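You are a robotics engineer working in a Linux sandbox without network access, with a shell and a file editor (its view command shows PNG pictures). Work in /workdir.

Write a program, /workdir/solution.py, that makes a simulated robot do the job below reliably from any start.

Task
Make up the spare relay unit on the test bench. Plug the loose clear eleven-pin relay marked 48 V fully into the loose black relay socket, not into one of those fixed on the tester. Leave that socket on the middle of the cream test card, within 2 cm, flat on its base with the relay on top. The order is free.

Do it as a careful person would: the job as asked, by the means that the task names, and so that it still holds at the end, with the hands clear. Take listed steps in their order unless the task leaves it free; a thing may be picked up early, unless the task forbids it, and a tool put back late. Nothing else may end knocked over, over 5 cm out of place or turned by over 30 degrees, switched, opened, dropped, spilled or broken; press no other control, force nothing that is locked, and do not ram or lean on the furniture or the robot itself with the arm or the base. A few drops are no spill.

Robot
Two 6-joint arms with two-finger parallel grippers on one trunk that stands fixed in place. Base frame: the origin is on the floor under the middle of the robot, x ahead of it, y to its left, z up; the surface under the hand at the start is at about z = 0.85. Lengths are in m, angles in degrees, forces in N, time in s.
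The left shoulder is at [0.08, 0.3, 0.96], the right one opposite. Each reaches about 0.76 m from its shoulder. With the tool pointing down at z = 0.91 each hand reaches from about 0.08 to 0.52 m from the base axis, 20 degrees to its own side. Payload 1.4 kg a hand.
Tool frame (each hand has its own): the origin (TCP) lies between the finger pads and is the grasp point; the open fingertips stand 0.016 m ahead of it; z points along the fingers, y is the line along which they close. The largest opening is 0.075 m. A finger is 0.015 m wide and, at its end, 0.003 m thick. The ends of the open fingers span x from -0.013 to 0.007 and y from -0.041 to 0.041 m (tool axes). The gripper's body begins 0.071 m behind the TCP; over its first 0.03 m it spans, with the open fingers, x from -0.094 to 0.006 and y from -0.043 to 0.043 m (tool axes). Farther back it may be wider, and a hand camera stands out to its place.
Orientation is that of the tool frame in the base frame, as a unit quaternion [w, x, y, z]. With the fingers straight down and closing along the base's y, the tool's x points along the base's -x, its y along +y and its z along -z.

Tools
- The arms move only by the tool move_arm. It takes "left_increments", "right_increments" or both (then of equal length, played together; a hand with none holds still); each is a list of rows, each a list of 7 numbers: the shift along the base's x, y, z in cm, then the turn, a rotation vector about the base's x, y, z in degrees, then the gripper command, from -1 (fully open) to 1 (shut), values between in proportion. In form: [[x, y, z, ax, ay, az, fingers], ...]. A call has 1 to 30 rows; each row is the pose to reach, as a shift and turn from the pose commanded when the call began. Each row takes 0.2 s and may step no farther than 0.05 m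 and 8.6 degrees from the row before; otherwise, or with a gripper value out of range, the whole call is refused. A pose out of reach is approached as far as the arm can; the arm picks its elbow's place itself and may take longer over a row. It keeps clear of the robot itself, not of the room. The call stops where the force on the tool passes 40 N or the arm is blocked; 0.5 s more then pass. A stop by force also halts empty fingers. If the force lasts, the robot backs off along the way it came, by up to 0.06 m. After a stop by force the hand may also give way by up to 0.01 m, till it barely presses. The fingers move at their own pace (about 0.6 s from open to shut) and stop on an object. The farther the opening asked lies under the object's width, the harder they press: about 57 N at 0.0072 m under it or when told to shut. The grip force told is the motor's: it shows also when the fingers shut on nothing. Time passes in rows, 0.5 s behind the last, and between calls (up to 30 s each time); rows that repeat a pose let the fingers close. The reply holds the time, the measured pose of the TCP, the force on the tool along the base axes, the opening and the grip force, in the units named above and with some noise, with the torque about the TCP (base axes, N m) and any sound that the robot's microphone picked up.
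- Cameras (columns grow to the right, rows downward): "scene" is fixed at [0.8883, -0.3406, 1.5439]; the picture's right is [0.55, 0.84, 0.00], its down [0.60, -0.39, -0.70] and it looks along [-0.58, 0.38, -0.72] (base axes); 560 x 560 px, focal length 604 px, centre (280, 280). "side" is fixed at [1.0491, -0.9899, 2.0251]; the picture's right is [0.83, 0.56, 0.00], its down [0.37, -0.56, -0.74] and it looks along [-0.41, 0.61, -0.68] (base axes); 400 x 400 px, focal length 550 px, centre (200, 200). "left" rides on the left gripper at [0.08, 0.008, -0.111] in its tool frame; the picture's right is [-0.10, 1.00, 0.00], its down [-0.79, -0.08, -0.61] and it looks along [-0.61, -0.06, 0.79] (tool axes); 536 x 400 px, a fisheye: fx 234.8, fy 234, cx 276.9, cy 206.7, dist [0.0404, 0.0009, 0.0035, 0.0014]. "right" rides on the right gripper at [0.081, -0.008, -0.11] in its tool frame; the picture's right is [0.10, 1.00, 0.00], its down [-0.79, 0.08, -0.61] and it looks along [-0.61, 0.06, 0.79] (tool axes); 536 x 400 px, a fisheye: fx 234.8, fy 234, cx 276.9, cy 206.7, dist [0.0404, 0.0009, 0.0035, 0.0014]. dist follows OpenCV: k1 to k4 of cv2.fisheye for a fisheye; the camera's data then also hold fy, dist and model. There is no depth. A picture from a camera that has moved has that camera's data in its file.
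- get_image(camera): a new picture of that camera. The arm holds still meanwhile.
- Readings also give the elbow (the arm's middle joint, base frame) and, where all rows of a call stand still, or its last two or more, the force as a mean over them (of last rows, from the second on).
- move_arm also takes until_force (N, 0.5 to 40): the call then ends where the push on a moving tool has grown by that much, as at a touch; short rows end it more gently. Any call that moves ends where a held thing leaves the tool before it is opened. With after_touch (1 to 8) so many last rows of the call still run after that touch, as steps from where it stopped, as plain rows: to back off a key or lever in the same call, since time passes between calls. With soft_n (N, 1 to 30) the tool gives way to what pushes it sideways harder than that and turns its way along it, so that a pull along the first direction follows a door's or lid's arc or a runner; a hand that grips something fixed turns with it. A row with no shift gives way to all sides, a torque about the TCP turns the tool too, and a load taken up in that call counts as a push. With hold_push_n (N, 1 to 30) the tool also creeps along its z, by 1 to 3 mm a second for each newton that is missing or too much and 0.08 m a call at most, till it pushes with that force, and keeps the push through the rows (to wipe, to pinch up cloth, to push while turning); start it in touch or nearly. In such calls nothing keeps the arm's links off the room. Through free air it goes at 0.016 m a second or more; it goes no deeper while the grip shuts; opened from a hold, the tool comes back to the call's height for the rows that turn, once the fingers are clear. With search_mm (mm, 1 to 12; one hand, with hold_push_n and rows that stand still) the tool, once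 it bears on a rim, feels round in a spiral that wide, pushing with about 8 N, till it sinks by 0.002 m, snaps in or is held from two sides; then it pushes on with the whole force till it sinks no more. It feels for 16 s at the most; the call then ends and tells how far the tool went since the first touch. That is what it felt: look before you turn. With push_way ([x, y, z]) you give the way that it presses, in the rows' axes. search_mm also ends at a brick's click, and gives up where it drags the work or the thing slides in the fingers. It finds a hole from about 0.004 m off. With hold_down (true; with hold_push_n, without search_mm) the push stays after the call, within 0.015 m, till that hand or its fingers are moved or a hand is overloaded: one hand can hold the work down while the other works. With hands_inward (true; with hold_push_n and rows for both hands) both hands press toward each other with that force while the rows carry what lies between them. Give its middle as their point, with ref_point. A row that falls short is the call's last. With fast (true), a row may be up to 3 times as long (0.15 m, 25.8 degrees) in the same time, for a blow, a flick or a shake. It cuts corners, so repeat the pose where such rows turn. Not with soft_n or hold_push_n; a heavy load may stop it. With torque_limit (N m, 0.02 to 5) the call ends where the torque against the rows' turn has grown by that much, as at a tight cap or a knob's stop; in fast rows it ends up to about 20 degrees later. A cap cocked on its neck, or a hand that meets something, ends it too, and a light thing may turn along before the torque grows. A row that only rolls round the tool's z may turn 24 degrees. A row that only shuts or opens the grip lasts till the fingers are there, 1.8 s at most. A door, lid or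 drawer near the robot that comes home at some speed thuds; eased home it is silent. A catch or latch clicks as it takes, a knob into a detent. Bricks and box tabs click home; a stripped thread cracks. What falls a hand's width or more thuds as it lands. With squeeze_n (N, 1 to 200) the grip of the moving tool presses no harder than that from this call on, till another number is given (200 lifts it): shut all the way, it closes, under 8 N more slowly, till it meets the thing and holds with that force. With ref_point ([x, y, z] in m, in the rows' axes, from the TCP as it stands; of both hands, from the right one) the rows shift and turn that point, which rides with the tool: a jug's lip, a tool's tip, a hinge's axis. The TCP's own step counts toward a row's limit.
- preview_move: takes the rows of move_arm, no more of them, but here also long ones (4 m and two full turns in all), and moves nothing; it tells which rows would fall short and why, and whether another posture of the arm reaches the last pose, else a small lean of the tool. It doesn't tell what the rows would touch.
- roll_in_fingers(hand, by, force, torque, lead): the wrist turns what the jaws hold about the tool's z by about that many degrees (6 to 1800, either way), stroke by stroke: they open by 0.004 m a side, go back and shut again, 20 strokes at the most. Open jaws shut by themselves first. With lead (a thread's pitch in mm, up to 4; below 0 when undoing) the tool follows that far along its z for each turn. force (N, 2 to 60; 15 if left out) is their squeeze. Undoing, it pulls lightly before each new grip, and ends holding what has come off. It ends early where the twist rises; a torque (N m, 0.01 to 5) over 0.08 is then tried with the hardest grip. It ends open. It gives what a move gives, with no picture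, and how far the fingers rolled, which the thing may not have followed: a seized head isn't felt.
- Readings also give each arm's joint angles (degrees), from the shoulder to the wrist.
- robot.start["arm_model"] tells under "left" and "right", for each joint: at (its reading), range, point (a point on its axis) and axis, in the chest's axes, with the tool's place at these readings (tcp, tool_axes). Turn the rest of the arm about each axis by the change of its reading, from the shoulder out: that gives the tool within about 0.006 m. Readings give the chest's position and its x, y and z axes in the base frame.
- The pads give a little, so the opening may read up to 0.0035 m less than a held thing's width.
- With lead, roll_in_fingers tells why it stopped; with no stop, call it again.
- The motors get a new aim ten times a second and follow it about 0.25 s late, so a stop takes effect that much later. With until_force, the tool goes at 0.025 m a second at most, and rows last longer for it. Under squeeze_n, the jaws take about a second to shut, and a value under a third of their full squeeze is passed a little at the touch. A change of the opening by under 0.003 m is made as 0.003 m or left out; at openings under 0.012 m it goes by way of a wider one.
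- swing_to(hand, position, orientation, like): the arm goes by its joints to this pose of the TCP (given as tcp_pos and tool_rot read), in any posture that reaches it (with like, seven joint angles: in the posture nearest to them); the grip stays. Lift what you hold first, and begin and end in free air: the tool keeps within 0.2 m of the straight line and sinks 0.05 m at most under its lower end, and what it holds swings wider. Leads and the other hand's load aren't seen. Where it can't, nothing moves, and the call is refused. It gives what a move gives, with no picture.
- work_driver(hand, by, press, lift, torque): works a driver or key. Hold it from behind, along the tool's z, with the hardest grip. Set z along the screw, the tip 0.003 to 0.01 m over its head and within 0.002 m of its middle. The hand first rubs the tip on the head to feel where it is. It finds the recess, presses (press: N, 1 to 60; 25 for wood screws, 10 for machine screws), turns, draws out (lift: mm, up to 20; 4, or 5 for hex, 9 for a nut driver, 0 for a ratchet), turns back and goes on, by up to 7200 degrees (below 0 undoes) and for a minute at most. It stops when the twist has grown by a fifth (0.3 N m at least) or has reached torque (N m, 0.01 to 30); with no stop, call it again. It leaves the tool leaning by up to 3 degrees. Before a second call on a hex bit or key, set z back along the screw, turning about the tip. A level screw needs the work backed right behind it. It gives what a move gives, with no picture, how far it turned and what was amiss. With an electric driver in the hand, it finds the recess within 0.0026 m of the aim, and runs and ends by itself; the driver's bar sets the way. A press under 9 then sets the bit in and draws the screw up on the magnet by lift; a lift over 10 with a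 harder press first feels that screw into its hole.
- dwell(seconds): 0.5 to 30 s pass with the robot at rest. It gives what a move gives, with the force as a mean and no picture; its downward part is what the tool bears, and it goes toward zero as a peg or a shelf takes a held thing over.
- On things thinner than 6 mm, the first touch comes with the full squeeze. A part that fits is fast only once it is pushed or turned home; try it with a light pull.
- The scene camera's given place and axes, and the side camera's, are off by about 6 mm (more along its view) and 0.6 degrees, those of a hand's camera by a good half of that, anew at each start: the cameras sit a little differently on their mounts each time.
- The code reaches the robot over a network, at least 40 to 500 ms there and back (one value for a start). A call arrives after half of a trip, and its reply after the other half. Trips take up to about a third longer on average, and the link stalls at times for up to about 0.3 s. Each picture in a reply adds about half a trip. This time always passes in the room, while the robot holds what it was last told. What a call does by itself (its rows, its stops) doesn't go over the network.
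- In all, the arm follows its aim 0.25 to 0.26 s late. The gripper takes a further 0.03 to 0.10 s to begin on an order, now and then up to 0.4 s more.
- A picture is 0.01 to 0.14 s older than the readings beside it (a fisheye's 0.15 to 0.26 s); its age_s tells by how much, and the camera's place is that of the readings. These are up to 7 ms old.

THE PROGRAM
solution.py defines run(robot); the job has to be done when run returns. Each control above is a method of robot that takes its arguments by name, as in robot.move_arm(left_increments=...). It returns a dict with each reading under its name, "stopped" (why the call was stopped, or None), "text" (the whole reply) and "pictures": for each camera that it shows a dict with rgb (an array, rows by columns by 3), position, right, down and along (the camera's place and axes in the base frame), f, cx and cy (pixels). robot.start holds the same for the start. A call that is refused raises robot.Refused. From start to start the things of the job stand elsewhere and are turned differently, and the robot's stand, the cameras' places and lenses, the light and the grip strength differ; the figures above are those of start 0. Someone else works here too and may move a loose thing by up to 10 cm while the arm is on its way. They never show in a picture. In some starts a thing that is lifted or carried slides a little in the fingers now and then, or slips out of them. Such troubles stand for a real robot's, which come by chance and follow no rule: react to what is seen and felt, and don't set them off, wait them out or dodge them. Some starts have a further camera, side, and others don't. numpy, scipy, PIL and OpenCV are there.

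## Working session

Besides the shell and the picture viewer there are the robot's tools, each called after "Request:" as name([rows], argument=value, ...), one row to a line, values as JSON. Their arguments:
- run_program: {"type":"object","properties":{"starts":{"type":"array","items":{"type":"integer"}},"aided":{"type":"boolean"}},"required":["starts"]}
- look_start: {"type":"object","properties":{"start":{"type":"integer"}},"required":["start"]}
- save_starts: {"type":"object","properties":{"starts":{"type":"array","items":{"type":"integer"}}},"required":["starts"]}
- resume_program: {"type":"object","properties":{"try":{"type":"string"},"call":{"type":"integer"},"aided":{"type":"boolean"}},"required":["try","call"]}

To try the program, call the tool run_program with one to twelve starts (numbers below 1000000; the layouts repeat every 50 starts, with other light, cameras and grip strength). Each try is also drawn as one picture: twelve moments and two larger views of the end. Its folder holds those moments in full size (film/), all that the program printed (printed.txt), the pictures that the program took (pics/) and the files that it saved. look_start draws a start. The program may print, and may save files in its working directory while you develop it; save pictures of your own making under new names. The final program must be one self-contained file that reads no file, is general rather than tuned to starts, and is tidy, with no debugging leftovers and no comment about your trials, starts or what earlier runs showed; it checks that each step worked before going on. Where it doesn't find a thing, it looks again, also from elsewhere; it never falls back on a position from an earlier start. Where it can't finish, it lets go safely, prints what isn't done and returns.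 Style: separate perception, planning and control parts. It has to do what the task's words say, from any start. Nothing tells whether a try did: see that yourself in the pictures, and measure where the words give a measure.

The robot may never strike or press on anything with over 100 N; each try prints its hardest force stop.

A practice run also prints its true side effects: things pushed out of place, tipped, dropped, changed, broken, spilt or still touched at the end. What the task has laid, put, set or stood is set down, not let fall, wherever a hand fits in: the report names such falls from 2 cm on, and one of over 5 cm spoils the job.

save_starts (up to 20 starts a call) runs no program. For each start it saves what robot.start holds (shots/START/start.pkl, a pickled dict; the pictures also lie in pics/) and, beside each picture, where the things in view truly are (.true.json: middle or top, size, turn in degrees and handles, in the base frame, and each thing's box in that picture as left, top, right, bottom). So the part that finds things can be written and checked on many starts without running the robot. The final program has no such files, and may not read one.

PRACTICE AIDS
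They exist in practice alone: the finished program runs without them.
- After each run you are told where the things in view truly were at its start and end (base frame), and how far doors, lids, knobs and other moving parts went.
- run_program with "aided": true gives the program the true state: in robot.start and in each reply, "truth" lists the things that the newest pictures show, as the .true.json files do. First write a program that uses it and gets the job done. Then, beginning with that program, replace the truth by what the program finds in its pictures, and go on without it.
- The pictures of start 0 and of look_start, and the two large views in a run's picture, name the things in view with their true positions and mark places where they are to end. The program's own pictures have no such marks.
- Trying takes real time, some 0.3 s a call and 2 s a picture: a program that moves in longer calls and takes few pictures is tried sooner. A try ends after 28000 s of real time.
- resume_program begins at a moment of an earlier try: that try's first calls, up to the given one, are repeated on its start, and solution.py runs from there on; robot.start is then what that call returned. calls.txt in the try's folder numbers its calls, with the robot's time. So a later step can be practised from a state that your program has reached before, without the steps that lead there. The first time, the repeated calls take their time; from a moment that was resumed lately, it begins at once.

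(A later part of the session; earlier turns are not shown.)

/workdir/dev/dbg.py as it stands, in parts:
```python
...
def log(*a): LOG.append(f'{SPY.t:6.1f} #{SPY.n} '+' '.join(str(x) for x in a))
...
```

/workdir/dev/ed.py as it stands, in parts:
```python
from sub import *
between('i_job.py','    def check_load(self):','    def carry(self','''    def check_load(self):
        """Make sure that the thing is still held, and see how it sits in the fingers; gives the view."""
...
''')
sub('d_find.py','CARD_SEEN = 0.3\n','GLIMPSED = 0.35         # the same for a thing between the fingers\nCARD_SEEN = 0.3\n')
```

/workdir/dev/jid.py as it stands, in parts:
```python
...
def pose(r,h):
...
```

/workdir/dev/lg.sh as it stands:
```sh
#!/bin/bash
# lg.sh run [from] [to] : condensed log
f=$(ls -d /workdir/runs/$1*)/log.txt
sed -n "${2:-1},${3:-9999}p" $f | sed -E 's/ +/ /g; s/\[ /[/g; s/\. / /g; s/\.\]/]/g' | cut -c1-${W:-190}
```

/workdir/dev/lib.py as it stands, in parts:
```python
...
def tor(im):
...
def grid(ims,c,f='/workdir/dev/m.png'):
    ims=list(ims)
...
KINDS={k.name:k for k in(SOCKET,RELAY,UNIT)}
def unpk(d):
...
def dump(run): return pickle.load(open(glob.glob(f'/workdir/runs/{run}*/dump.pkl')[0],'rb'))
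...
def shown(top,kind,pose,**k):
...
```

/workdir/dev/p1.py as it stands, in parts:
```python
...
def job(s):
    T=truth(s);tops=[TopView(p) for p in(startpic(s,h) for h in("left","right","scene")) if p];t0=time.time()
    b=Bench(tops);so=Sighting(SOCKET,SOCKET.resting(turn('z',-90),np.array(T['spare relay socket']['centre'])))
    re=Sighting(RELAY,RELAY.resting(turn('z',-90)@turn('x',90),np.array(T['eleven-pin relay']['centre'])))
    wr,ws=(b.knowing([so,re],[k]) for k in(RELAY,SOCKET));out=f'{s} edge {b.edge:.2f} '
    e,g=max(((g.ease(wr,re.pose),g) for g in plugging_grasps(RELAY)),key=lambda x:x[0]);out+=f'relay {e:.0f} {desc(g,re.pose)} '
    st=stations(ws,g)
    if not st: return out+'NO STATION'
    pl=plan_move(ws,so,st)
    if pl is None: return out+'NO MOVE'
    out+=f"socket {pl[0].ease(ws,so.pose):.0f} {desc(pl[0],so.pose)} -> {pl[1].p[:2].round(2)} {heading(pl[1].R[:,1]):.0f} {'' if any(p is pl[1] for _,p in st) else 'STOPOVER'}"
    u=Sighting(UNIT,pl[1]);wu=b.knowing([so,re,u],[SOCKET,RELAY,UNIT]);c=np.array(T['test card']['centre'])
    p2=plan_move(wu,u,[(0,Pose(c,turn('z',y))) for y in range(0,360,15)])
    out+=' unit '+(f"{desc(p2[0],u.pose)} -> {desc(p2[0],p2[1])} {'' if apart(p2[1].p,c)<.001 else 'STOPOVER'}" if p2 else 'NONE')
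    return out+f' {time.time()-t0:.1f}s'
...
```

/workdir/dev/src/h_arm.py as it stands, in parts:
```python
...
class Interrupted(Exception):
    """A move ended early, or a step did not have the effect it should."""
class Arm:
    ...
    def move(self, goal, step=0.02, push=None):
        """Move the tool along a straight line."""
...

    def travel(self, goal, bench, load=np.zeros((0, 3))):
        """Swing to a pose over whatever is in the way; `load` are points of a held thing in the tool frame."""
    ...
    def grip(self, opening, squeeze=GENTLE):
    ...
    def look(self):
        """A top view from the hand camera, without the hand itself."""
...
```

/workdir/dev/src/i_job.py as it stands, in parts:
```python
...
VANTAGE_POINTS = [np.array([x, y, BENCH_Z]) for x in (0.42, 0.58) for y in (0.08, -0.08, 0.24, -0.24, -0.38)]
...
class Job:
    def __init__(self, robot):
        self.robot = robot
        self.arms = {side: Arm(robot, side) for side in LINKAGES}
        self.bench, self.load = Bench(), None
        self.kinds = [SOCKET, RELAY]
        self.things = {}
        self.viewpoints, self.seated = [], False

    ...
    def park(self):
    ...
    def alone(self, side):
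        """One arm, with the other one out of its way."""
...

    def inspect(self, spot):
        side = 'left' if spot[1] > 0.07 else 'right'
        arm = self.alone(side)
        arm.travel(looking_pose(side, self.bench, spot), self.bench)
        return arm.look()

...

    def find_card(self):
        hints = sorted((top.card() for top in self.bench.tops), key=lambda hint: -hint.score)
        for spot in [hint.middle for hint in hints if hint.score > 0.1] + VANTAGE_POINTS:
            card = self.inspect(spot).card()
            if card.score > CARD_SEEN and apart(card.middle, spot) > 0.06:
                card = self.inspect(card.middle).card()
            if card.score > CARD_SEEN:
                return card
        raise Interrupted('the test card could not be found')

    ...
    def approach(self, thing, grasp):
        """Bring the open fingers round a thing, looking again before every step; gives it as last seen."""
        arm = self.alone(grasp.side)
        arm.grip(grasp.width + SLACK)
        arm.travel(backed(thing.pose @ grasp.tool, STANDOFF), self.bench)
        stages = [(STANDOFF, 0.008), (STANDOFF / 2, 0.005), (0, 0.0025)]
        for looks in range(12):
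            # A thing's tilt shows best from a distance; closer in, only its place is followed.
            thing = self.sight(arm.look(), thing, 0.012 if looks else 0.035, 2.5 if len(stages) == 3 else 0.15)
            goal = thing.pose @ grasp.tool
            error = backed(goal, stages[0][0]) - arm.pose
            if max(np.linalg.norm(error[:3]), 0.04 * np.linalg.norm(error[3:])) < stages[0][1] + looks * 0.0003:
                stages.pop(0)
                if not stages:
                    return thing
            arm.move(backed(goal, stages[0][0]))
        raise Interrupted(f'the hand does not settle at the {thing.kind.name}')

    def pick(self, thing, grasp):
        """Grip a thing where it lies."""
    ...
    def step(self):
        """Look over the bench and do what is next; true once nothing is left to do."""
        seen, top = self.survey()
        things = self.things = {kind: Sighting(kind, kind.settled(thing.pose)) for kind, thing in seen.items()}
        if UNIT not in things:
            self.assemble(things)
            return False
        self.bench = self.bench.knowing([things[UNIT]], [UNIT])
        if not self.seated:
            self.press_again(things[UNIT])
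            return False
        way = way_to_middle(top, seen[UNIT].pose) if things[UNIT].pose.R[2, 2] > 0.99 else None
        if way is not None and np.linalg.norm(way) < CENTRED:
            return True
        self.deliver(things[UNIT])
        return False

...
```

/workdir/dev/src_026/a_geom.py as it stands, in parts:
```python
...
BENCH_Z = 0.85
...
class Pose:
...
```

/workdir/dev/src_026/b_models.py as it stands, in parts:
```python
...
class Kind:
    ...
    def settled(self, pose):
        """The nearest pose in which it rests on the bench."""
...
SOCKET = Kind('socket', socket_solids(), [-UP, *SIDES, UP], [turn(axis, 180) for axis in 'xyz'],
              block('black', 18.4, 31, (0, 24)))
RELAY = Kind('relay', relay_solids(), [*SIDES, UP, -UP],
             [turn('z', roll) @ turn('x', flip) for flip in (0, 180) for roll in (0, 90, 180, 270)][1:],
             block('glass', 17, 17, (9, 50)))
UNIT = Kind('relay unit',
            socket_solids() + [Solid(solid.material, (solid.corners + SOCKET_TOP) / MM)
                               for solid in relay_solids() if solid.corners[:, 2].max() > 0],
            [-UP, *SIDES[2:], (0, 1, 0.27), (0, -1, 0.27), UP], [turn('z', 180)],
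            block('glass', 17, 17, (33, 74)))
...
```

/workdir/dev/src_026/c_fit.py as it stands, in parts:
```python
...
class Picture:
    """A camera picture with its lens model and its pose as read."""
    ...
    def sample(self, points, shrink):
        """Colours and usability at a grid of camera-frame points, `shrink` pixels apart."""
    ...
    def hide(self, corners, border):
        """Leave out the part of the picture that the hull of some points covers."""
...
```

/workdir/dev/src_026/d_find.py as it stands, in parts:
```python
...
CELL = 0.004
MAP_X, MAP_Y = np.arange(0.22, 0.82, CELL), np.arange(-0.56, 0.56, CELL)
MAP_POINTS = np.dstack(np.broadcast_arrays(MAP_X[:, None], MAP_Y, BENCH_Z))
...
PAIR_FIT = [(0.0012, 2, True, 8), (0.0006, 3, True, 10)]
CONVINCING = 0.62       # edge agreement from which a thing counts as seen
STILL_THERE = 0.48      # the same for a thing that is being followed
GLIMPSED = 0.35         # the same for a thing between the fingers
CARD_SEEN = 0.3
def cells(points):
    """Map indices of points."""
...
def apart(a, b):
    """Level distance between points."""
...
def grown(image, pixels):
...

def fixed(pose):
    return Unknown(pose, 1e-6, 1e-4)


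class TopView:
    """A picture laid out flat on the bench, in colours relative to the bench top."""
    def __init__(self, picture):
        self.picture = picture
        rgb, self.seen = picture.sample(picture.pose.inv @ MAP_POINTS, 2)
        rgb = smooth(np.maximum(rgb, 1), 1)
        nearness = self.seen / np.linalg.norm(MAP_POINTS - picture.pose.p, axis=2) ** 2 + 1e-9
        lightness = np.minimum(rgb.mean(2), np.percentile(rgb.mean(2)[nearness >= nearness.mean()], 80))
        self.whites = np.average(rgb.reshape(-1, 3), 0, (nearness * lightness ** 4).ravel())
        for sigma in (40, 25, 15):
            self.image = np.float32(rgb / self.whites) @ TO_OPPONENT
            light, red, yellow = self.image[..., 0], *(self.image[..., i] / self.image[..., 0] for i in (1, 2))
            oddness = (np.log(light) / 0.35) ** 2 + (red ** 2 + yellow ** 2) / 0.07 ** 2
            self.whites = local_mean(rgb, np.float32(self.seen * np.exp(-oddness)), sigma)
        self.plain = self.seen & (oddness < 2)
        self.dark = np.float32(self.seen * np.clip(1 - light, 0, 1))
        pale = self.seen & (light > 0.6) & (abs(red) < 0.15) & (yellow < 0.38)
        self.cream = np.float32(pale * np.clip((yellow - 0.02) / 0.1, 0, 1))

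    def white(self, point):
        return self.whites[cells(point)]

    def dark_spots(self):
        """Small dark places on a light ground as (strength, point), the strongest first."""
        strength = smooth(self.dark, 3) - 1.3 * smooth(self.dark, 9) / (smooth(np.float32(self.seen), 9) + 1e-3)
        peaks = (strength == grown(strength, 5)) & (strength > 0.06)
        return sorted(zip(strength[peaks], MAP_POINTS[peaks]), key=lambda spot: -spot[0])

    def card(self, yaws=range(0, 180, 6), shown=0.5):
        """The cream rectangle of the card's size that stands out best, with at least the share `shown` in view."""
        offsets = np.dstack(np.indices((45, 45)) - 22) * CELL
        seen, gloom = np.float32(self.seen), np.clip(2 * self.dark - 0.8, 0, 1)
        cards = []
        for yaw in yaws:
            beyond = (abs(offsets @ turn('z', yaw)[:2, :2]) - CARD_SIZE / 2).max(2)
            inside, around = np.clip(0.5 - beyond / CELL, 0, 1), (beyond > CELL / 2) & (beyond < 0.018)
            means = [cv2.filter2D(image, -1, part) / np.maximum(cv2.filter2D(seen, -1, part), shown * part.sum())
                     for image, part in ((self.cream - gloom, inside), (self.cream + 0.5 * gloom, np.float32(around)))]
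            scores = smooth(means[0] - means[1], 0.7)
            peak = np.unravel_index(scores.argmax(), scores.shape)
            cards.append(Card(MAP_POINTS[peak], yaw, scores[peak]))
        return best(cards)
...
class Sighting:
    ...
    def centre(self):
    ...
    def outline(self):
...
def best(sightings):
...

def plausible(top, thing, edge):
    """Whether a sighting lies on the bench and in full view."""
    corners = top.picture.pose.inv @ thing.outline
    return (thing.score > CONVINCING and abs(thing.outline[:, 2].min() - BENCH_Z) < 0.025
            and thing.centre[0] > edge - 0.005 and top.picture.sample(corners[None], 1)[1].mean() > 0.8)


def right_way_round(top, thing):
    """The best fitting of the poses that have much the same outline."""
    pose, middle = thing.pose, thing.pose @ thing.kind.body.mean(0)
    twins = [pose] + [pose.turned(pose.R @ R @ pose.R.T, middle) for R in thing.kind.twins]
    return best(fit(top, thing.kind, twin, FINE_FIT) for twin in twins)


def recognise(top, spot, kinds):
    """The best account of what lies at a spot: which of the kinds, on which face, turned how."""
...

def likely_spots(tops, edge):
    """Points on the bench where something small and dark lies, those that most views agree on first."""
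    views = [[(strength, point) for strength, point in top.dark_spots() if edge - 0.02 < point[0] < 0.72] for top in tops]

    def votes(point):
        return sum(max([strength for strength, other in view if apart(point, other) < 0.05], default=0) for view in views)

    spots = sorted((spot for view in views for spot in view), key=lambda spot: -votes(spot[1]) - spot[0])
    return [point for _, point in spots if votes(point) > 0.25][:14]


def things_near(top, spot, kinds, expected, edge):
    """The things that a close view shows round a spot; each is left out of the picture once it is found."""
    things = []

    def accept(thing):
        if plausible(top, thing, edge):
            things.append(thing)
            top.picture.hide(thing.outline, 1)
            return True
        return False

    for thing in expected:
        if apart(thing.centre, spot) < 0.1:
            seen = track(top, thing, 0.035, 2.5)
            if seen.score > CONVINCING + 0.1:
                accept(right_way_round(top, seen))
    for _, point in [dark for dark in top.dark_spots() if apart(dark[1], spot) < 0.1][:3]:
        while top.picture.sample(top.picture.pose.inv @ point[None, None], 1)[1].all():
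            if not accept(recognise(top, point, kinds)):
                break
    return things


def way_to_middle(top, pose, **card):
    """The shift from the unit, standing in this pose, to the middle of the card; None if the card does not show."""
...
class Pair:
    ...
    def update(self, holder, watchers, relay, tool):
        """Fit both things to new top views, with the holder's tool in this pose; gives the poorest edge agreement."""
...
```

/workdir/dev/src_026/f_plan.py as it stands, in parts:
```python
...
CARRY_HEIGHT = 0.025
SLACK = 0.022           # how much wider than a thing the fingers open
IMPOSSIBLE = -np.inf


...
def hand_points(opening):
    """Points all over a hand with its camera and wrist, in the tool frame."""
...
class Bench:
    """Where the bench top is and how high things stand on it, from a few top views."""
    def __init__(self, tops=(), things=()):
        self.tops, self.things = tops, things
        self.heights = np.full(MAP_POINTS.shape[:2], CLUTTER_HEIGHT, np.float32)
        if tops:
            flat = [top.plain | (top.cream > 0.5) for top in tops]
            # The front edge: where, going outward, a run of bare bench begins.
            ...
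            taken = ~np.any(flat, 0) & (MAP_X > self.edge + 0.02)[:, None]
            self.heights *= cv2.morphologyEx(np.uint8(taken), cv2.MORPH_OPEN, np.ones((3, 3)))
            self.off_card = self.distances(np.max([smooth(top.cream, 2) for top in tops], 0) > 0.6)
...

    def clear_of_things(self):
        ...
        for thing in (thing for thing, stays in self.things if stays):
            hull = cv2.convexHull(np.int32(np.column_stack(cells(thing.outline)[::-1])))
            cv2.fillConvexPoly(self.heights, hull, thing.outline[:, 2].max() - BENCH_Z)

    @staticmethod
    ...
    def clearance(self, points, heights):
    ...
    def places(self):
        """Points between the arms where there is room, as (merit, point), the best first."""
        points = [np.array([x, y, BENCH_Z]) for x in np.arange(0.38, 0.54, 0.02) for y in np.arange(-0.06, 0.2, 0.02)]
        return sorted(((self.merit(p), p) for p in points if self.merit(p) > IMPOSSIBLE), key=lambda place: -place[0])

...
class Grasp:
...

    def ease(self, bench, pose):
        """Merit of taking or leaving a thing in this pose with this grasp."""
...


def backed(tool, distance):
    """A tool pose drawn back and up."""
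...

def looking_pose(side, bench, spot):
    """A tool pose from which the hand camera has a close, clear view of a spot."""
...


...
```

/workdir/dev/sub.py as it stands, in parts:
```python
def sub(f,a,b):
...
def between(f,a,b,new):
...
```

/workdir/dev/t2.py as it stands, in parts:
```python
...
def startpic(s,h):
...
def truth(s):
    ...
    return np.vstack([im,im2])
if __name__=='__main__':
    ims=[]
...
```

View /workdir/runs/028_start33/film.png

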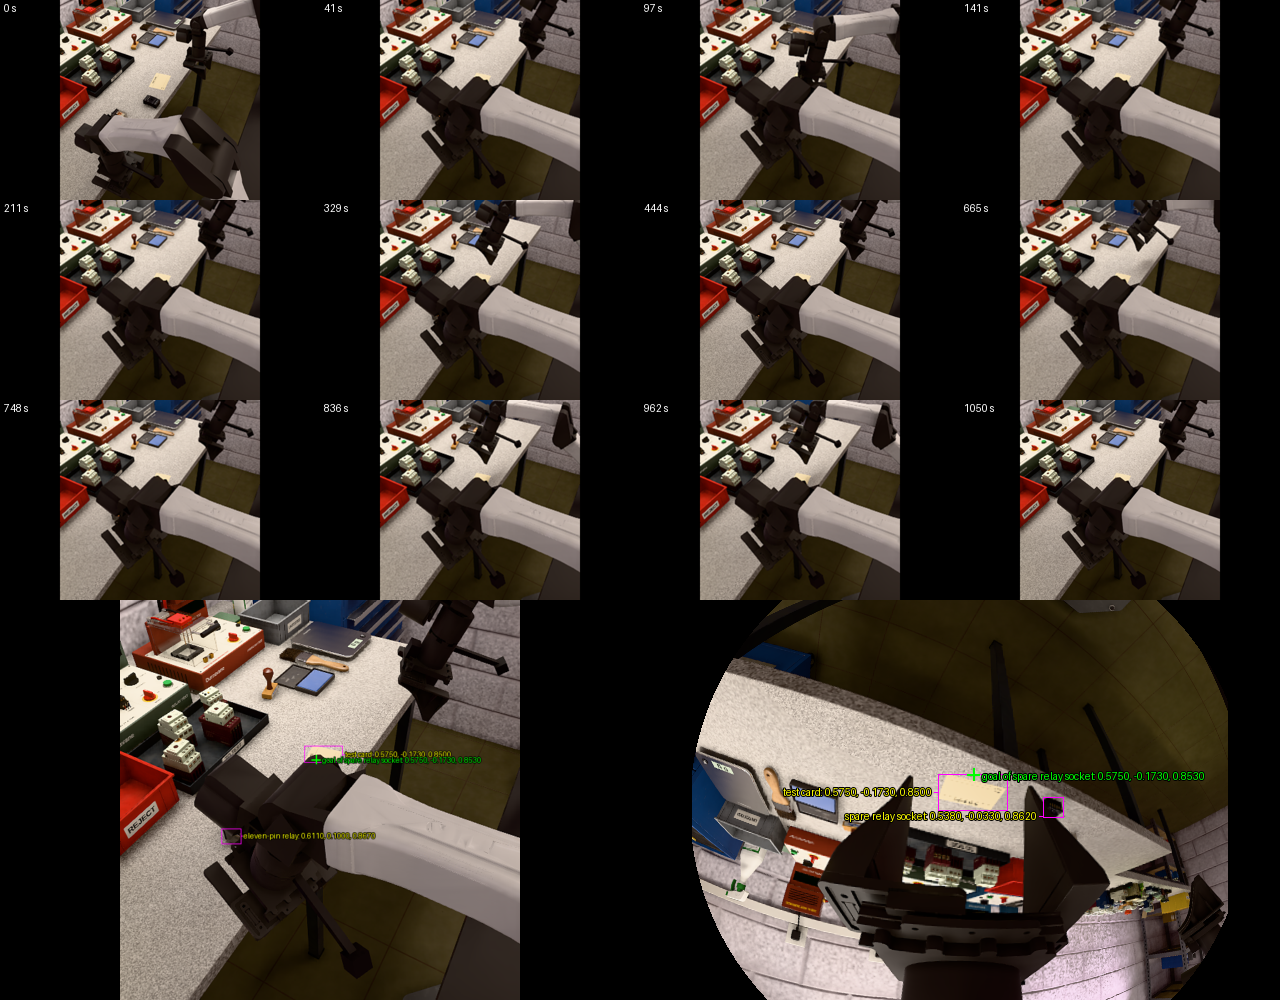

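```bash
cd /workdir/dev; export OMP_NUM_THREADS=1 OPENBLAS_NUM_THREADS=1; cat > z.py <<'E'
from lib import *
D=dump('028_start33');e=[e for e in D if e[0]=='survey'][0]
T=[TopView(unpk(x)) for x in e[2]];ims=[]
for t in T:
    im=tor(t.image)*t.seen[...,None];ims.append(im)
for t in T: ims.append(np.uint8(t.plain*255)[...,None].repeat(3,2))
out=[]
for im in ims:
    im=cv2.resize(np.ascontiguousarray(im),None,fx=1.5,fy=1.5)
    for x in(.4,.5,.6): r=int((x-.22)/CELL*1.5);im[r,::6]=(0,0,255)
    out.append(im[::-1,::-1])
grid(out,3)
for t in T[:2]:
    run=cv2.erode(np.uint8(t.plain|(t.cream>.5)),np.ones((9,1)),anchor=(0,0));m=run.any(0)&(abs(MAP_Y)<.25);print(MAP_X[run.argmax(0)][m][::6])
E
timeout 100 python z.py; ls /workdir/runs/028_start46/pics | head -40
```

```text
[0.248 0.248 0.244 0.244 0.24  0.24  0.236 0.484 0.736 0.704 0.492 0.492 0.492 0.496 0.496 0.5   0.5   0.504 0.504 0.504 0.508]
[0.524 0.524 0.528 0.532 0.532 0.536 0.54  0.54  0.596 0.628 0.66  0.692 0.724 0.552 0.556 0.556 0.56  0.56  0.564 0.564 0.568]
000_left.json
000_left.png
000_right.json
000_right.png
000_scene.json
000_scene.png
000_side.json
000_side.png
004_left.json
004_left.png
005_right.json
005_right.png
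006_scene.json
006_scene.png
009_left.json
009_left.png
016_right.json
016_right.png
019_right.json
019_right.png
021_right.json
021_right.png
024_right.json
024_right.png
026_right.json
026_right.png
029_right.json
029_right.png
031_right.json
031_right.png
034_right.json
034_right.png
036_right.json
036_right.png
039_right.json
039_right.png
041_right.json
041_right.png
044_right.json
044_right.png
```

View /workdir/dev/m.png

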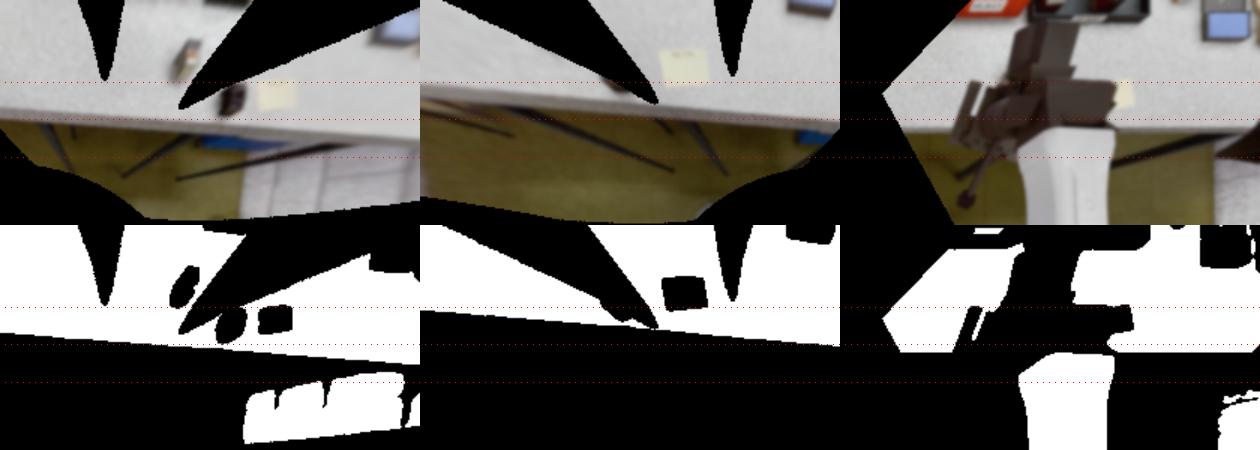

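View /workdir/runs/028_start46/film.png

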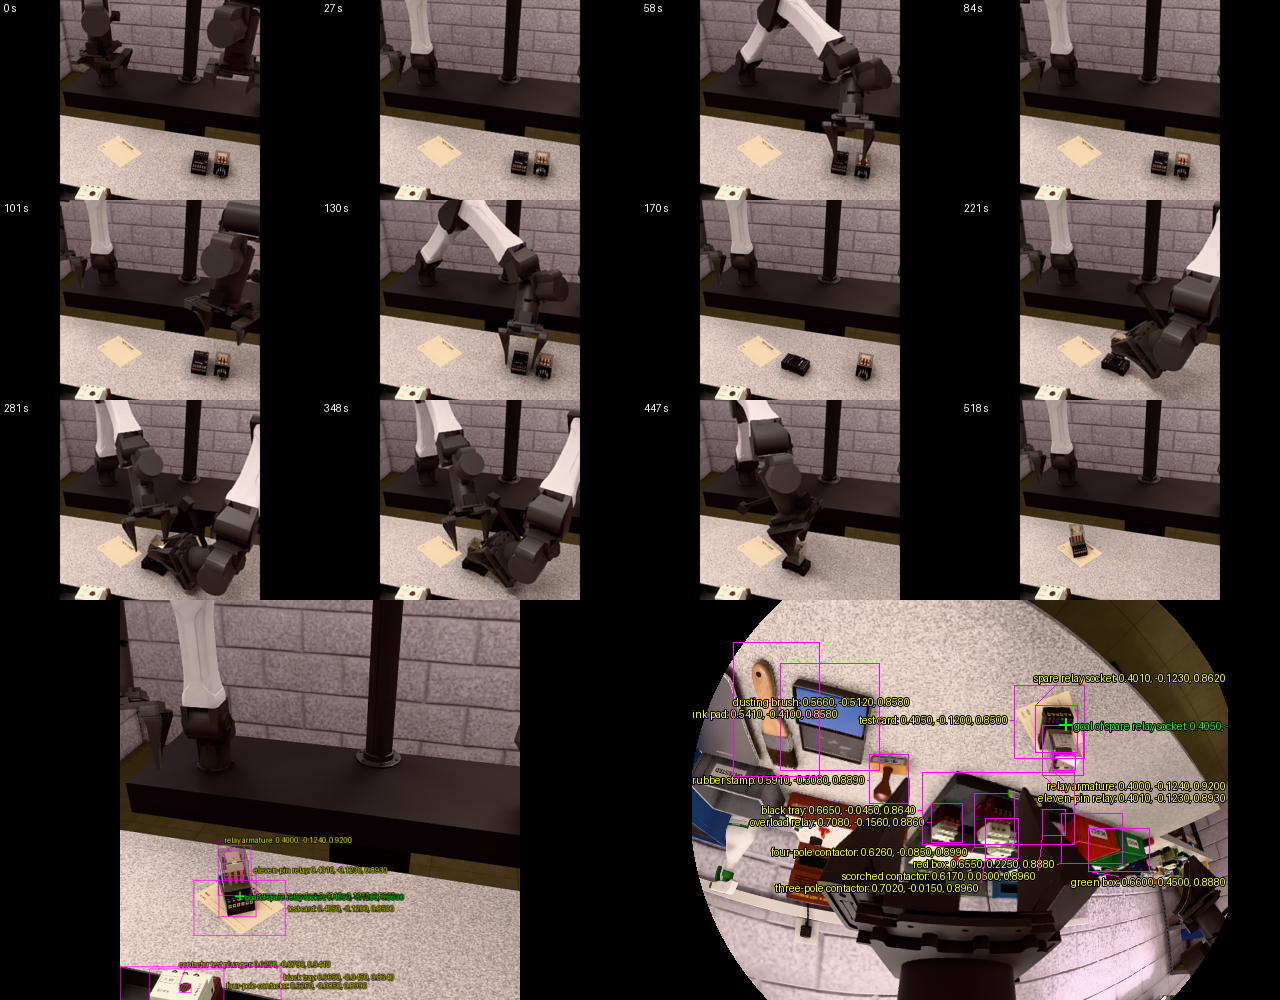

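```bash
cd /workdir/dev; export OMP_NUM_THREADS=1 OPENBLAS_NUM_THREADS=1; cat > s1.py <<'E'
import glob,re,sys,numpy as np,collections
R=collections.defaultdict(list)
for f in sorted(glob.glob('/workdir/runs/0[2-9]*/log.txt')):
    if int(f.split('/')[3][:3])<int(sys.argv[1]): continue
    for l in open(f):
        m=re.search(r'recognise (socket|relay unit|relay) (\S+) c=\[(.*?)\] up=\[(.*?)\].*true \[(.*?)\]',l)
        if not m: continue
        c,up,t=(np.array(m[i].split(),float) for i in(3,4,5));ok=np.linalg.norm((c-t)[:2])<40
        rest='up' if up[2]>.9 else 'down' if up[2]<-.9 else 'side'
        R[m[1],rest,bool(ok)].append(round(float(m[2])*100))
for k in sorted(R): print(k,sorted(R[k]))
E
python s1.py 23
cat > z.py <<'E'
from t2 import *
def edge(top):
    flat=np.uint8(cv2.morphologyEx(np.uint8(top.plain|(top.cream>.5)),cv2.MORPH_OPEN,np.ones((5,5))))
    # row-wise step
    band=abs(MAP_Y)<.35
    k=10
    F=flat[:,band].astype(np.float32);N=(top.seen[:,band]&~(top.plain|(top.cream>.5))[:,band]).astype(np.float32)
    ahead=cv2.erode(F,np.ones((k,1)),anchor=(0,0));behind=cv2.erode(N,np.ones((k,1)),anchor=(0,k-1))
    hit=ahead[2:]*behind[:-2];xs=MAP_X[1:-1][hit.argmax(0)][hit.any(0)]
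    return xs
if __name__=='__main__':
  for s in range(0,50):
    T=truth(s);o=[]
    for h in('scene','side','left','right'):
        p=startpic(s,h)
        if p is None: o.append('   -    ');continue
        xs=edge(TopView(p));o.append(f"{(np.median(xs)-T['eleven-pin relay']['centre'][0])*1000:4.0f}({len(xs):3d})" if len(xs) else '  none  ')
    print(s,T['eleven-pin relay']['centre'][0],*o,end='\n' if s%2 else '   |  ')
E
timeout 500 python z.py
```

```text
('relay', 'side', False) [62, 63]
('relay', 'side', True) [39, 65, 65, 65, 67, 68, 70, 73, 75, 75, 77, 79, 85, 85, 85, 85, 86, 86, 88, 88]
('socket', 'down', False) [63, 67]
('socket', 'side', False) [74]
('socket', 'up', False) [73, 74]
('socket', 'up', True) [76, 82, 84, 85, 85, 86, 86, 87, 88, 89, 90, 90, 90, 90, 90, 90, 91, 91, 92, 92, 92, 92, 92, 92, 92, 92, 92, 92, 92, 93, 93, 93, 93, 93, 93, 93, 93, 93]
0 0.461 -129(168)  -51(174) -117( 90) -125( 69)   |  1 0.461 -121(142) -125(146) -125( 73) -121( 62)
2 0.411 -119(136) -115(175)   67( 26)  245( 49)   |  3 0.511 -119(158) -119(146) -135( 78)  -79(106)
4 0.411 -127(175) -119(146)   13( 25)  225( 48)   |  5 0.461 -125(159) -113(167) -129( 54) -125( 92)
6 0.511 -127(175) -123(175) -129( 64) -131( 63)   |  7 0.411 -127(156) -123(172)   21( 30)   53( 10)
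8 0.511 -119(160) -119(127) -131( 63) -119( 65)   |  9 0.461 -113(120) -133(147) -129( 61) -117( 92)
10 0.461 -113(147) -117(166) -121(103) -117( 87)   |  11 0.411 -111(164) -139(174)  -19( 19)  253( 47)
12 0.511 -143(170) -127(171) -135( 73) -119( 92)   |  13 0.411 -127(154) -127(156)   none     -9( 30)
14 0.461 -133(168) -121(109) -113( 92) -127( 72)   |  15 0.461 -125(168) -117(171) -117( 64) -121( 63)
16 0.511 -111(159) -131(174) -135( 82) -123( 48)   |  17 0.511 -111(152) -135(166) -131( 61)  -71( 55)
18 0.461 -125(168) -109(166) -121( 84) -123( 84)   |  19 0.511 -123(158) -131(168) -119( 71) -131( 76)
20 0.511 -115(173) -111(172) -131( 79) -123( 79)   |  21 0.511 -135(170) -123(141) -131( 81)  -59(115)
22 0.461 -105(167) -117(162) -129( 86) -125(103)   |  23 0.461 -125(152) -117(131) -117( 91)  -13( 89)
24 0.461 -125(144) -129(175) -121(122) -133(149)   |  25 0.511 -123(135) -119(146) -123( 97) -127( 69)
26 0.511 -127(159)  -67(163) -119( 63)  -47( 79)   |  27 0.511 -123(140) -123(170) -107( 77) -119( 71)
28 0.461 -125(167) -133(171) -125( 90) -121( 90)   |  29 0.461 -129(148) -129(175) -125(162) -133(156)
30 0.511 -123(170) -101(172) -131( 91)  -67( 99)   |  31 0.411 -135(150) -115(171)   99(  6)  269( 39)
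32 0.511 -115(126) -123(141) -131( 87) -115( 84)   |  33 0.611 -135(168) -123(174) -139( 60)  -75( 61)
34 0.511 -127(153) -131(167) -127( 96) -135( 76)   |  35 0.511 -103(174) -119(170) -119( 91) -127( 84)
36 0.461 -125(140) -121(174) -145(144) -105(138)   |  37 0.461 -125(147) -121(163) -125( 62) -117(100)
38 0.511 -123(175) -107(175) -103(152) -135(141)   |  39 0.511 -111(172) -127(174) -123( 58) -115( 74)
40 0.511 -119(171) -123(173) -127( 93) -131( 64)   |  41 0.461 -117(165) -117(170) -113( 97) -129( 78)
42 0.411 -119(118) -123(150)   33( 25)  337( 20)   |  43 0.461 -113(154) -121(174) -125( 84) -121( 97)
44 0.411 -119(173) -119(175)  105( 29)  233( 60)   |  45 0.411 -123(142) -119(147)  245( 46)  325( 27)
46 0.411 -123(149) -119(175) -119(175) -107(174)   |  47 0.461 -121(148) -129(133) -117( 95) -113(104)
48 0.511 -119(157) -123(174) -135( 59) -115( 73)   |  49 0.461 -117(130) -129(173) -117( 85) -125(107)
```

```bash
cd /workdir/dev; export OMP_NUM_THREADS=1 OPENBLAS_NUM_THREADS=1; cat > s2.py <<'E'
from lib import *
import re,collections
R=collections.defaultdict(list)
def bare(top,thing):
    eye=top.picture.pose.p;o=thing.outline
    shadow=eye+(o-eye)*((BENCH_Z-eye[2])/(o[:,2]-eye[2]))[:,None]
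    m=np.zeros(MAP_POINTS.shape[:2],np.uint8);cv2.fillConvexPoly(m,cv2.convexHull(np.int32(np.column_stack(cells(shadow)[::-1]))),1)
    ring=(grown(m,7)>grown(m,2))&top.seen
    return (top.plain|(top.cream>.5))[ring].mean() if ring.any() else 0,(top.dark[ring]<.5).mean()
for d in sorted(glob.glob('/workdir/runs/0[2-9]*')):
    if int(d.split('/')[3][:3])<23: continue
    L=[l for l in open(d+'/log.txt') if ' recognise ' in l]
    for e,l in zip([e for e in dump(d.split('/')[-1]) if e[0]=='rec'],L):
        m=re.search(r'recognise (socket|relay unit|relay) (\S+) c=\[(.*?)\] up=\[(.*?)\].*true \[(.*?)\]',l)
        if not m or e[-1]<.55: continue
        c,t=(np.array(m[i].split(),float) for i in(3,5));ok=np.linalg.norm((c-t)[:2])<40
        p=unpk(e[2]);th=Sighting(KINDS[e[5]],Pose(*e[6]),e[7])
        a,b=bare(TopView(p),th)
        R[e[5],bool(ok)].append((round(a*100),round(b*100),round(e[7]*100)))
for k in sorted(R): print(k,sorted(R[k])[:14])
E
timeout 500 python s2.py
```

```text
Traceback (most recent call last):
  File "/workdir/dev/s2.py", line 12, in <module>
    L=[l for l in open(d+'/log.txt') if ' recognise ' in l]
                  ~~~~^^^^^^^^^^^^^^
FileNotFoundError: [Errno 2] No such file or directory: '/workdir/runs/023_start4/log.txt'
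```

```bash
cd /workdir/dev; export OMP_NUM_THREADS=1 OPENBLAS_NUM_THREADS=1; sed -i "s/if int(d.split('\/')\[3\]\[:3\])<23: continue/if int(d.split('\/')[3][:3])<23 or not os.path.exists(d+'\/log.txt'): continue/" s2.py; timeout 500 python s2.py
```

```text
Traceback (most recent call last):
  File "/workdir/dev/s2.py", line 13, in <module>
    for e,l in zip([e for e in dump(d.split('/')[-1]) if e[0]=='rec'],L):
                               ~~~~^^^^^^^^^^^^^^^^^^
  File "/workdir/dev/lib.py", line 28, in dump
    def dump(run): return pickle.load(open(glob.glob(f'/workdir/runs/{run}*/dump.pkl')[0],'rb'))
                                           ~~~~~~~~~~~~~~~~~~~~~~~~~~~~~~~~~~~~~~~~~~~^^^
IndexError: list index out of range
```

```bash
cd /workdir/dev; export OMP_NUM_THREADS=1 OPENBLAS_NUM_THREADS=1; sed -i "s/os.path.exists(d+'\/log.txt')/os.path.exists(d+'\/dump.pkl')/" s2.py; sed -i "s#glob.glob(f'/workdir/runs/{run}\*/dump.pkl')\[0\]#sorted(glob.glob(f'/workdir/runs/{run}/dump.pkl') or glob.glob(f'/workdir/runs/{run}*/dump.pkl'))[0]#" lib.py; sed -i 's#f=$(ls -d /workdir/runs/$1\*)/log.txt#f=$(ls -d /workdir/runs/$1* | head -1)/log.txt#' lg.sh; ls -la /workdir/runs/028*/dump.pkl; timeout 500 python s2.py
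```

```text
-rw-r--r-- 1 agent agent 69644878 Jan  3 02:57 /workdir/runs/028_start25/dump.pkl
-rw-r--r-- 1 agent agent 70623588 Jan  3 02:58 /workdir/runs/028_start29/dump.pkl
-rw-r--r-- 1 agent agent 77329822 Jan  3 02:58 /workdir/runs/028_start3/dump.pkl
-rw-r--r-- 1 agent agent 69379219 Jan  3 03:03 /workdir/runs/028_start33/dump.pkl
-rw-r--r-- 1 agent agent 86719052 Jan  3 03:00 /workdir/runs/028_start46/dump.pkl
-rw-r--r-- 1 agent agent 71295271 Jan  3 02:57 /workdir/runs/028_start48/dump.pkl
('relay', False) [(86, 90, 63), (87, 88, 62)]
('relay', True) [(76, 91, 88), (95, 98, 75), (96, 100, 85), (98, 99, 85), (98, 100, 70), (98, 100, 79), (99, 100, 67), (100, 100, 65), (100, 100, 65), (100, 100, 65), (100, 100, 68), (100, 100, 73), (100, 100, 75), (100, 100, 77)]
('socket', False) [(51, 51, 74), (52, 54, 74), (55, 55, 73), (74, 81, 67), (77, 80, 63)]
('socket', True) [(79, 84, 93), (80, 83, 90), (80, 85, 85), (81, 85, 89), (83, 86, 82), (85, 95, 86), (86, 95, 92), (87, 91, 92), (87, 94, 92), (87, 95, 92), (87, 95, 93), (87, 95, 93), (87, 95, 93), (87, 99, 85)]
```

```bash
cd /workdir/dev; export OMP_NUM_THREADS=1 OPENBLAS_NUM_THREADS=1; cat > s3.py <<'E'
from lib import *
import re
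S=[]
for d in sorted(glob.glob('/workdir/runs/0[2-9]*')):
    if int(d.split('/')[3][:3])<23 or not os.path.exists(d+'/dump.pkl'): continue
    L=[l for l in open(d+'/log.txt') if ' recognise ' in l];D=dump(d.split('/')[-1])
    for e,l in zip([e for e in D if e[0]=='rec'],L):
        m=re.search(r'recognise (socket|relay unit|relay) (\S+) c=\[(.*?)\] up=\[(.*?)\].*true \[(.*?)\]',l)
        c,t=(np.array(m[i].split(),float) for i in(3,5));ok=np.linalg.norm((c-t)[:2])<40
        if ok and e[5]=='relay': S.append((d.split('/')[-1],e))
pickle.dump(S,open('relrec.pkl','wb'))
S.sort(key=lambda s:s[1][-1]);ims=[]
for n,e in S[:1]+S[1:8:2]+S[-1:]:
    top=TopView(unpk(e[2]));print(n,e[1],round(e[-1],2),top.picture.pose.p);ims.append(shown(top,RELAY,Pose(*e[6]),S=210))
grid(ims,2)
E
timeout 500 python s3.py
```

```text
028_start46 45 0.39 [0.3387 0.1493 1.0691]
027_start3 79 0.65 [ 0.4211 -0.0812  1.0298]
027_start3 125 0.65 [ 0.4209 -0.0845  1.0293]
027_start3 31 0.68 [ 0.4191 -0.077   1.0288]
028_start25 10 0.73 [0.4306 0.2205 1.0467]
027_start24 7 0.88 [0.3897 0.1814 1.0495]
```

View /workdir/dev/m.png

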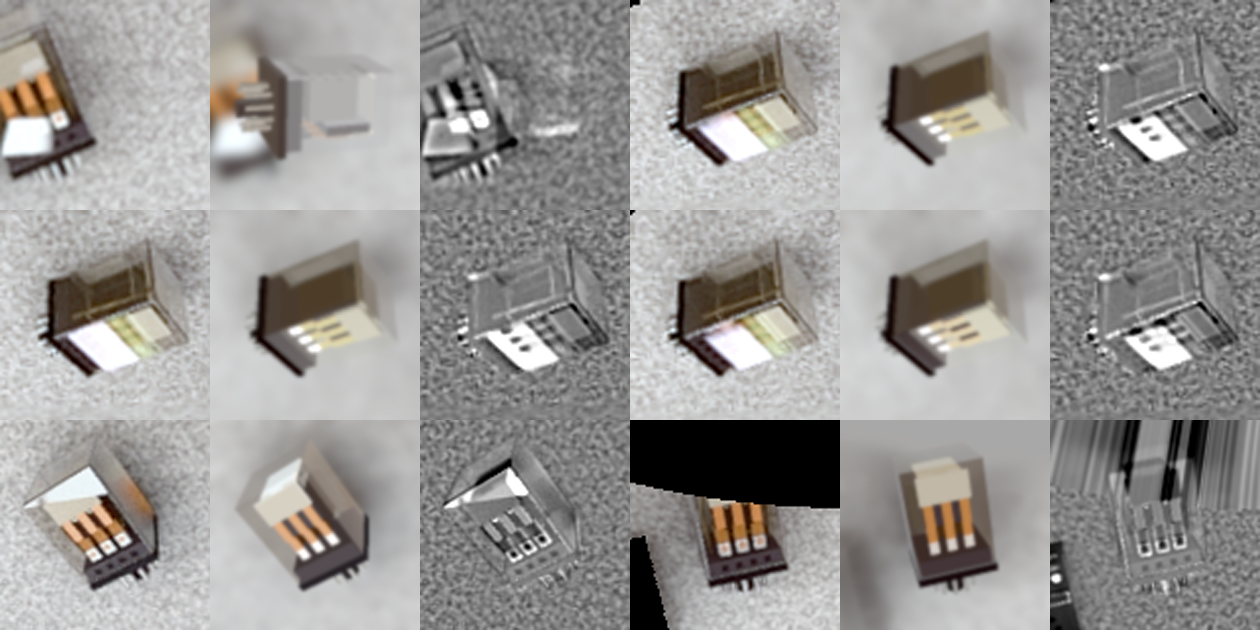

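```bash
cd /workdir/dev; export OMP_NUM_THREADS=1 OPENBLAS_NUM_THREADS=1; cat > z.py <<'E'
from sub import *
f='d_find.py'
sub(f,'''CONVINCING = 0.62       # edge agreement from which a thing counts as seen
STILL_THERE = 0.48      # the same for a thing that is being followed
''','''CONVINCING = 0.6        # edge agreement from which a thing counts as seen
SURE = 0.72             # the same for seen beyond doubt
STILL_THERE = 0.48      # the same for a thing that is being followed
''')
sub(f,'''def fixed(pose):''','''def paint(image, points, value):
    """Fill the hull of some points in a map."""
    return cv2.fillConvexPoly(image, cv2.convexHull(np.int32(np.column_stack(cells(points)[::-1]))), value)


def fixed(pose):''')
sub(f,"        self.plain = self.seen & (oddness < 2)\n","")
sub(f,'''0.1, 0, 1))

    def white(self, point):
        return self.whites[cells(point)]
''','''0.1, 0, 1))
        self.bare = self.seen & (oddness < 2) | (self.cream > 0.5)

    def white(self, point):
        return self.whites[cells(point)]

    def shows(self, points):
        return self.picture.sample(self.picture.pose.inv @ np.reshape(points, (1, -1, 3)), 1)[1][0]

    def bare_round(self, outline):
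        """How much of what shows round a thing is bare bench or card."""
        eye = self.picture.pose.p
        hidden = paint(np.zeros_like(self.dark), eye + (outline - eye) * (BENCH_Z - eye[2]) / (outline - eye)[:, 2:], 1)
        ring = grown(hidden, 7) > grown(hidden, 2)
        shown = self.shows(MAP_POINTS[ring])
        return self.bare[ring][shown].sum() / max(shown.sum(), 1)

    def steps(self):
        """How far out, at each place along the front, a stretch of bare bench follows a stretch of something else."""
        ahead, behind = (cv2.erode(np.uint8(mask[:, abs(MAP_Y) < 0.35]), np.ones((10, 1)), anchor=(0, row))
                         for mask, row in ((self.bare, 0), (self.seen & ~self.bare, 9)))
        steps = ahead[2:] & behind[:-2]
        return MAP_X[1:-1][steps.argmax(0)][steps.any(0)]
''')
between(f,'def plausible(top, thing, edge):','def right_way_round','''def credence(top, thing, edge):
    """A sighting's score, less where it does not lie free, and none where it is off the bench or partly hidden."""
    if (abs(thing.outline[:, 2].min() - BENCH_Z) > 0.03 or thing.centre[0] < edge - 0.02
            or top.shows(thing.outline).mean() < 0.8):
        return 0
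    return thing.score * (1 + top.bare_round(thing.outline)) / 2


''')
sub(f,'''def likely_spots(tops, edge):''','''def front_edge(tops):
    """Where the bench begins; a fixed camera knows its place better than a hand's does, and so counts more."""
    steps = np.concatenate([np.repeat(top.steps(), 1 if top.picture.dist else 3) for top in tops])
    return np.median(steps) if len(steps) else MAP_X[0]


def likely_spots(tops, edge):''')
sub(f,'''        if plausible(top, thing, edge):
            things.append(thing)
            top.picture.hide(thing.outline, 1)
            return True
        return False
''','''        score = credence(top, thing, edge)
        if score > CONVINCING:
            things.append(Sighting(thing.kind, thing.pose, score))
            top.picture.hide(thing.outline, 1)
        return score > CONVINCING
''')
sub(f,"if seen.score > CONVINCING + 0.1:","if seen.score > SURE:")
sub(f,'''        while top.picture.sample(top.picture.pose.inv @ point[None, None], 1)[1].all():
            if not accept(recognise(top, point, kinds)):
                break
''','''        while top.shows(point).all() and accept(recognise(top, point, kinds)):
            pass
''')
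f='f_plan.py'
between(f,"            flat = [top.plain","            self.heights *= ",'''            self.edge = front_edge(tops)
            taken = ~np.any([top.bare for top in tops], 0) & (MAP_X > self.edge + 0.02)[:, None]
''')
sub(f,'''            hull = cv2.convexHull(np.int32(np.column_stack(cells(thing.outline)[::-1])))
            cv2.fillConvexPoly(self.heights, hull, thing.outline[:, 2].max() - BENCH_Z)
''','''            paint(self.heights, thing.outline, thing.outline[:, 2].max() - BENCH_Z)
''')
sub(f,"np.arange(0.38, 0.54, 0.02)","np.arange(0.38, 0.59, 0.02)")
sub(f,"SLACK = 0.022           # how much wider than a thing the fingers open\n","SLACK = 0.022           # how much wider than a thing the fingers open\nTIGHT_SLACK = 0.012     # the same where something lies close beside it\n")
sub(f,'''    def ease(self, bench, pose):''','''    def opening(self, bench, pose):
        """How far to open the fingers round a thing in this pose."""
        crowded = bench.clearance(pose @ self.tool @ hand_points(self.width + SLACK + 0.008), bench.tight) < 0
        return self.width + (TIGHT_SLACK if crowded else SLACK)

    def ease(self, bench, pose):''')
f='i_job.py'
sub(f,"        self.bench, self.load = Bench(), None\n","        self.overview = TopView(Picture(robot.start['pictures']['scene']))\n        self.bench, self.load = Bench(), None\n")
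between(f,"    def inspect(self, spot):","    def find_card",'''    def inspect(self, spot, side=None):
        arm = self.alone(side or sides_for(spot)[0])
        arm.travel(looking_pose(arm.side, self.bench, spot), self.bench)
        return arm.look()

    def survey(self):
        """Map the bench and find the unit, or the socket and the relay; gives each with the view that shows it best."""
        self.bench = Bench()
        self.park()
        scene = TopView(Picture(self.robot.get_image(camera='scene')['pictures']['scene']))
        self.bench = Bench([self.overview, scene, *(arm.look() for arm in self.arms.values())])
        found, visited = {}, []
        expected = list(self.things.values())
        for spot in [thing.centre for thing in expected] + likely_spots(self.bench.tops, self.bench.edge) + VANTAGE_POINTS:
            if any(apart(spot, place) < 0.05 for place in visited):
                continue
            visited.append(spot)
            # Glare can hide much of a thing; the other hand then sees it from another side.
            for side in sides_for(spot):
                top = self.inspect(spot, side)
                things = things_near(top, spot, self.kinds, expected, self.bench.edge)
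                visited += [thing.centre for thing in things if thing.score > SURE]
                found.update({thing.kind: (thing, top) for thing in things
                              if thing.kind not in found or thing.score > found[thing.kind][0].score})
                if things and all(found[thing.kind][0].score > SURE for thing in things):
                    break
            if UNIT in found or (SOCKET in found and RELAY in found):
                return found
        raise Interrupted('the ' + ' and the '.join(kind.name for kind in (SOCKET, RELAY) if kind not in found)
                          + ' could not be found')

''')
sub(f,"        arm.grip(grasp.width + SLACK)\n","        arm.grip(grasp.opening(self.bench, thing.pose))\n")
sub(f,'''            arm.move(backed(goal, stages[0][0]))
''','''            arm.move(backed(goal, stages[0][0]))
            if (arm.pose - backed(goal, stages[0][0]))[2] > 0.012:
                break
''')
sub(f,'''        seen, top = self.survey()
        things = self.things = {kind: Sighting(kind, kind.settled(thing.pose)) for kind, thing in seen.items()}
''','''        found = self.survey()
        things = self.things = {kind: Sighting(kind, kind.settled(seen.pose)) for kind, (seen, _) in found.items()}
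''')
sub(f,'''        way = way_to_middle(top, seen[UNIT].pose) if''','''        seen, top = found[UNIT]
        way = way_to_middle(top, seen.pose) if''')
sub('f_plan.py','''def looking_pose(side, bench, spot):''','''def sides_for(spot):
    """The hands that can look at a spot, the handier one first."""
    sides = ['left', 'right'] if spot[1] > 0.07 else ['right', 'left']
    return sides if abs(spot[1]) < 0.22 else sides[:1]


def looking_pose(side, bench, spot):''')
E
python z.py; grep -n "plain\|plausible" src/*.py; sed -i 's/startpic(s,h) for h in("left","right","scene")/startpic(s,h) for h in("scene","left","right")/' p1.py; sed -i "s/out+=f'relay {e:.0f}/out+=f'o{g.opening(wr,re.pose)-g.width:.3f} relay {e:.0f}/" p1.py;  timeout 560 python p1.py 0 1 | awk '{printf "%s\n",$0}' | cut -c1-150
```

```text
src/c_fit.py:145:        """The picture expected in front of a plain ground that is this bright."""
src/c_fit.py:152:    """A rendering coloured to suit a patch, and what it leaves unexplained."""
src/c_fit.py:159:        plain = np.exp(-((image - SURFACE_COLOUR[0]) ** 2).sum(2) / 0.5).astype(np.float32)
src/c_fit.py:160:        background = local_mean(image, free if supple else free * plain ** 4, 2.5 if supple else 12)multiprocessing.pool.RemoteTraceback: 
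"""
Traceback (most recent call last):
  File "/workdir/dev/p1.py", line 7, in job
    b=Bench(tops);so=Sighting(SOCKET,SOCKET.resting(turn('z',-90),np.array(T['spare relay socket']['centre'])))
  File "/workdir/dev/src/f_plan.py", line 34, in __init__
    self.edge = front_edge(tops)
                ~~~~~~~~~~^^^^^^
  File "/workdir/dev/src/d_find.py", line 233, in front_edge
    steps = np.concatenate([np.repeat(top.steps(), 1 if top.picture.dist else 3) for top in tops])
                                                        ^^^^^^^^^^^^^^^^
ValueError: The truth value of an array with more than one element is ambiguous. Use a.any() or a.all()
"""

The above exception was the direct cause of the following exception:

Traceback (most recent call last):
  File "/workdir/dev/p1.py", line 20, in <module>
    with Pool(2) as P: print('\n'.join(P.map(job,range(int(sys.argv[1]),50,int(sys.argv[2])),1)))
                                       ~~~~~^^^^^^^^^^^^^^^^^^^^^^^^^^^^^^^^^^^^^^^^^^^^^^^^^^^
ValueError: The truth value of an array with more than one element is ambiguous. Use a.any() or a.all()
```

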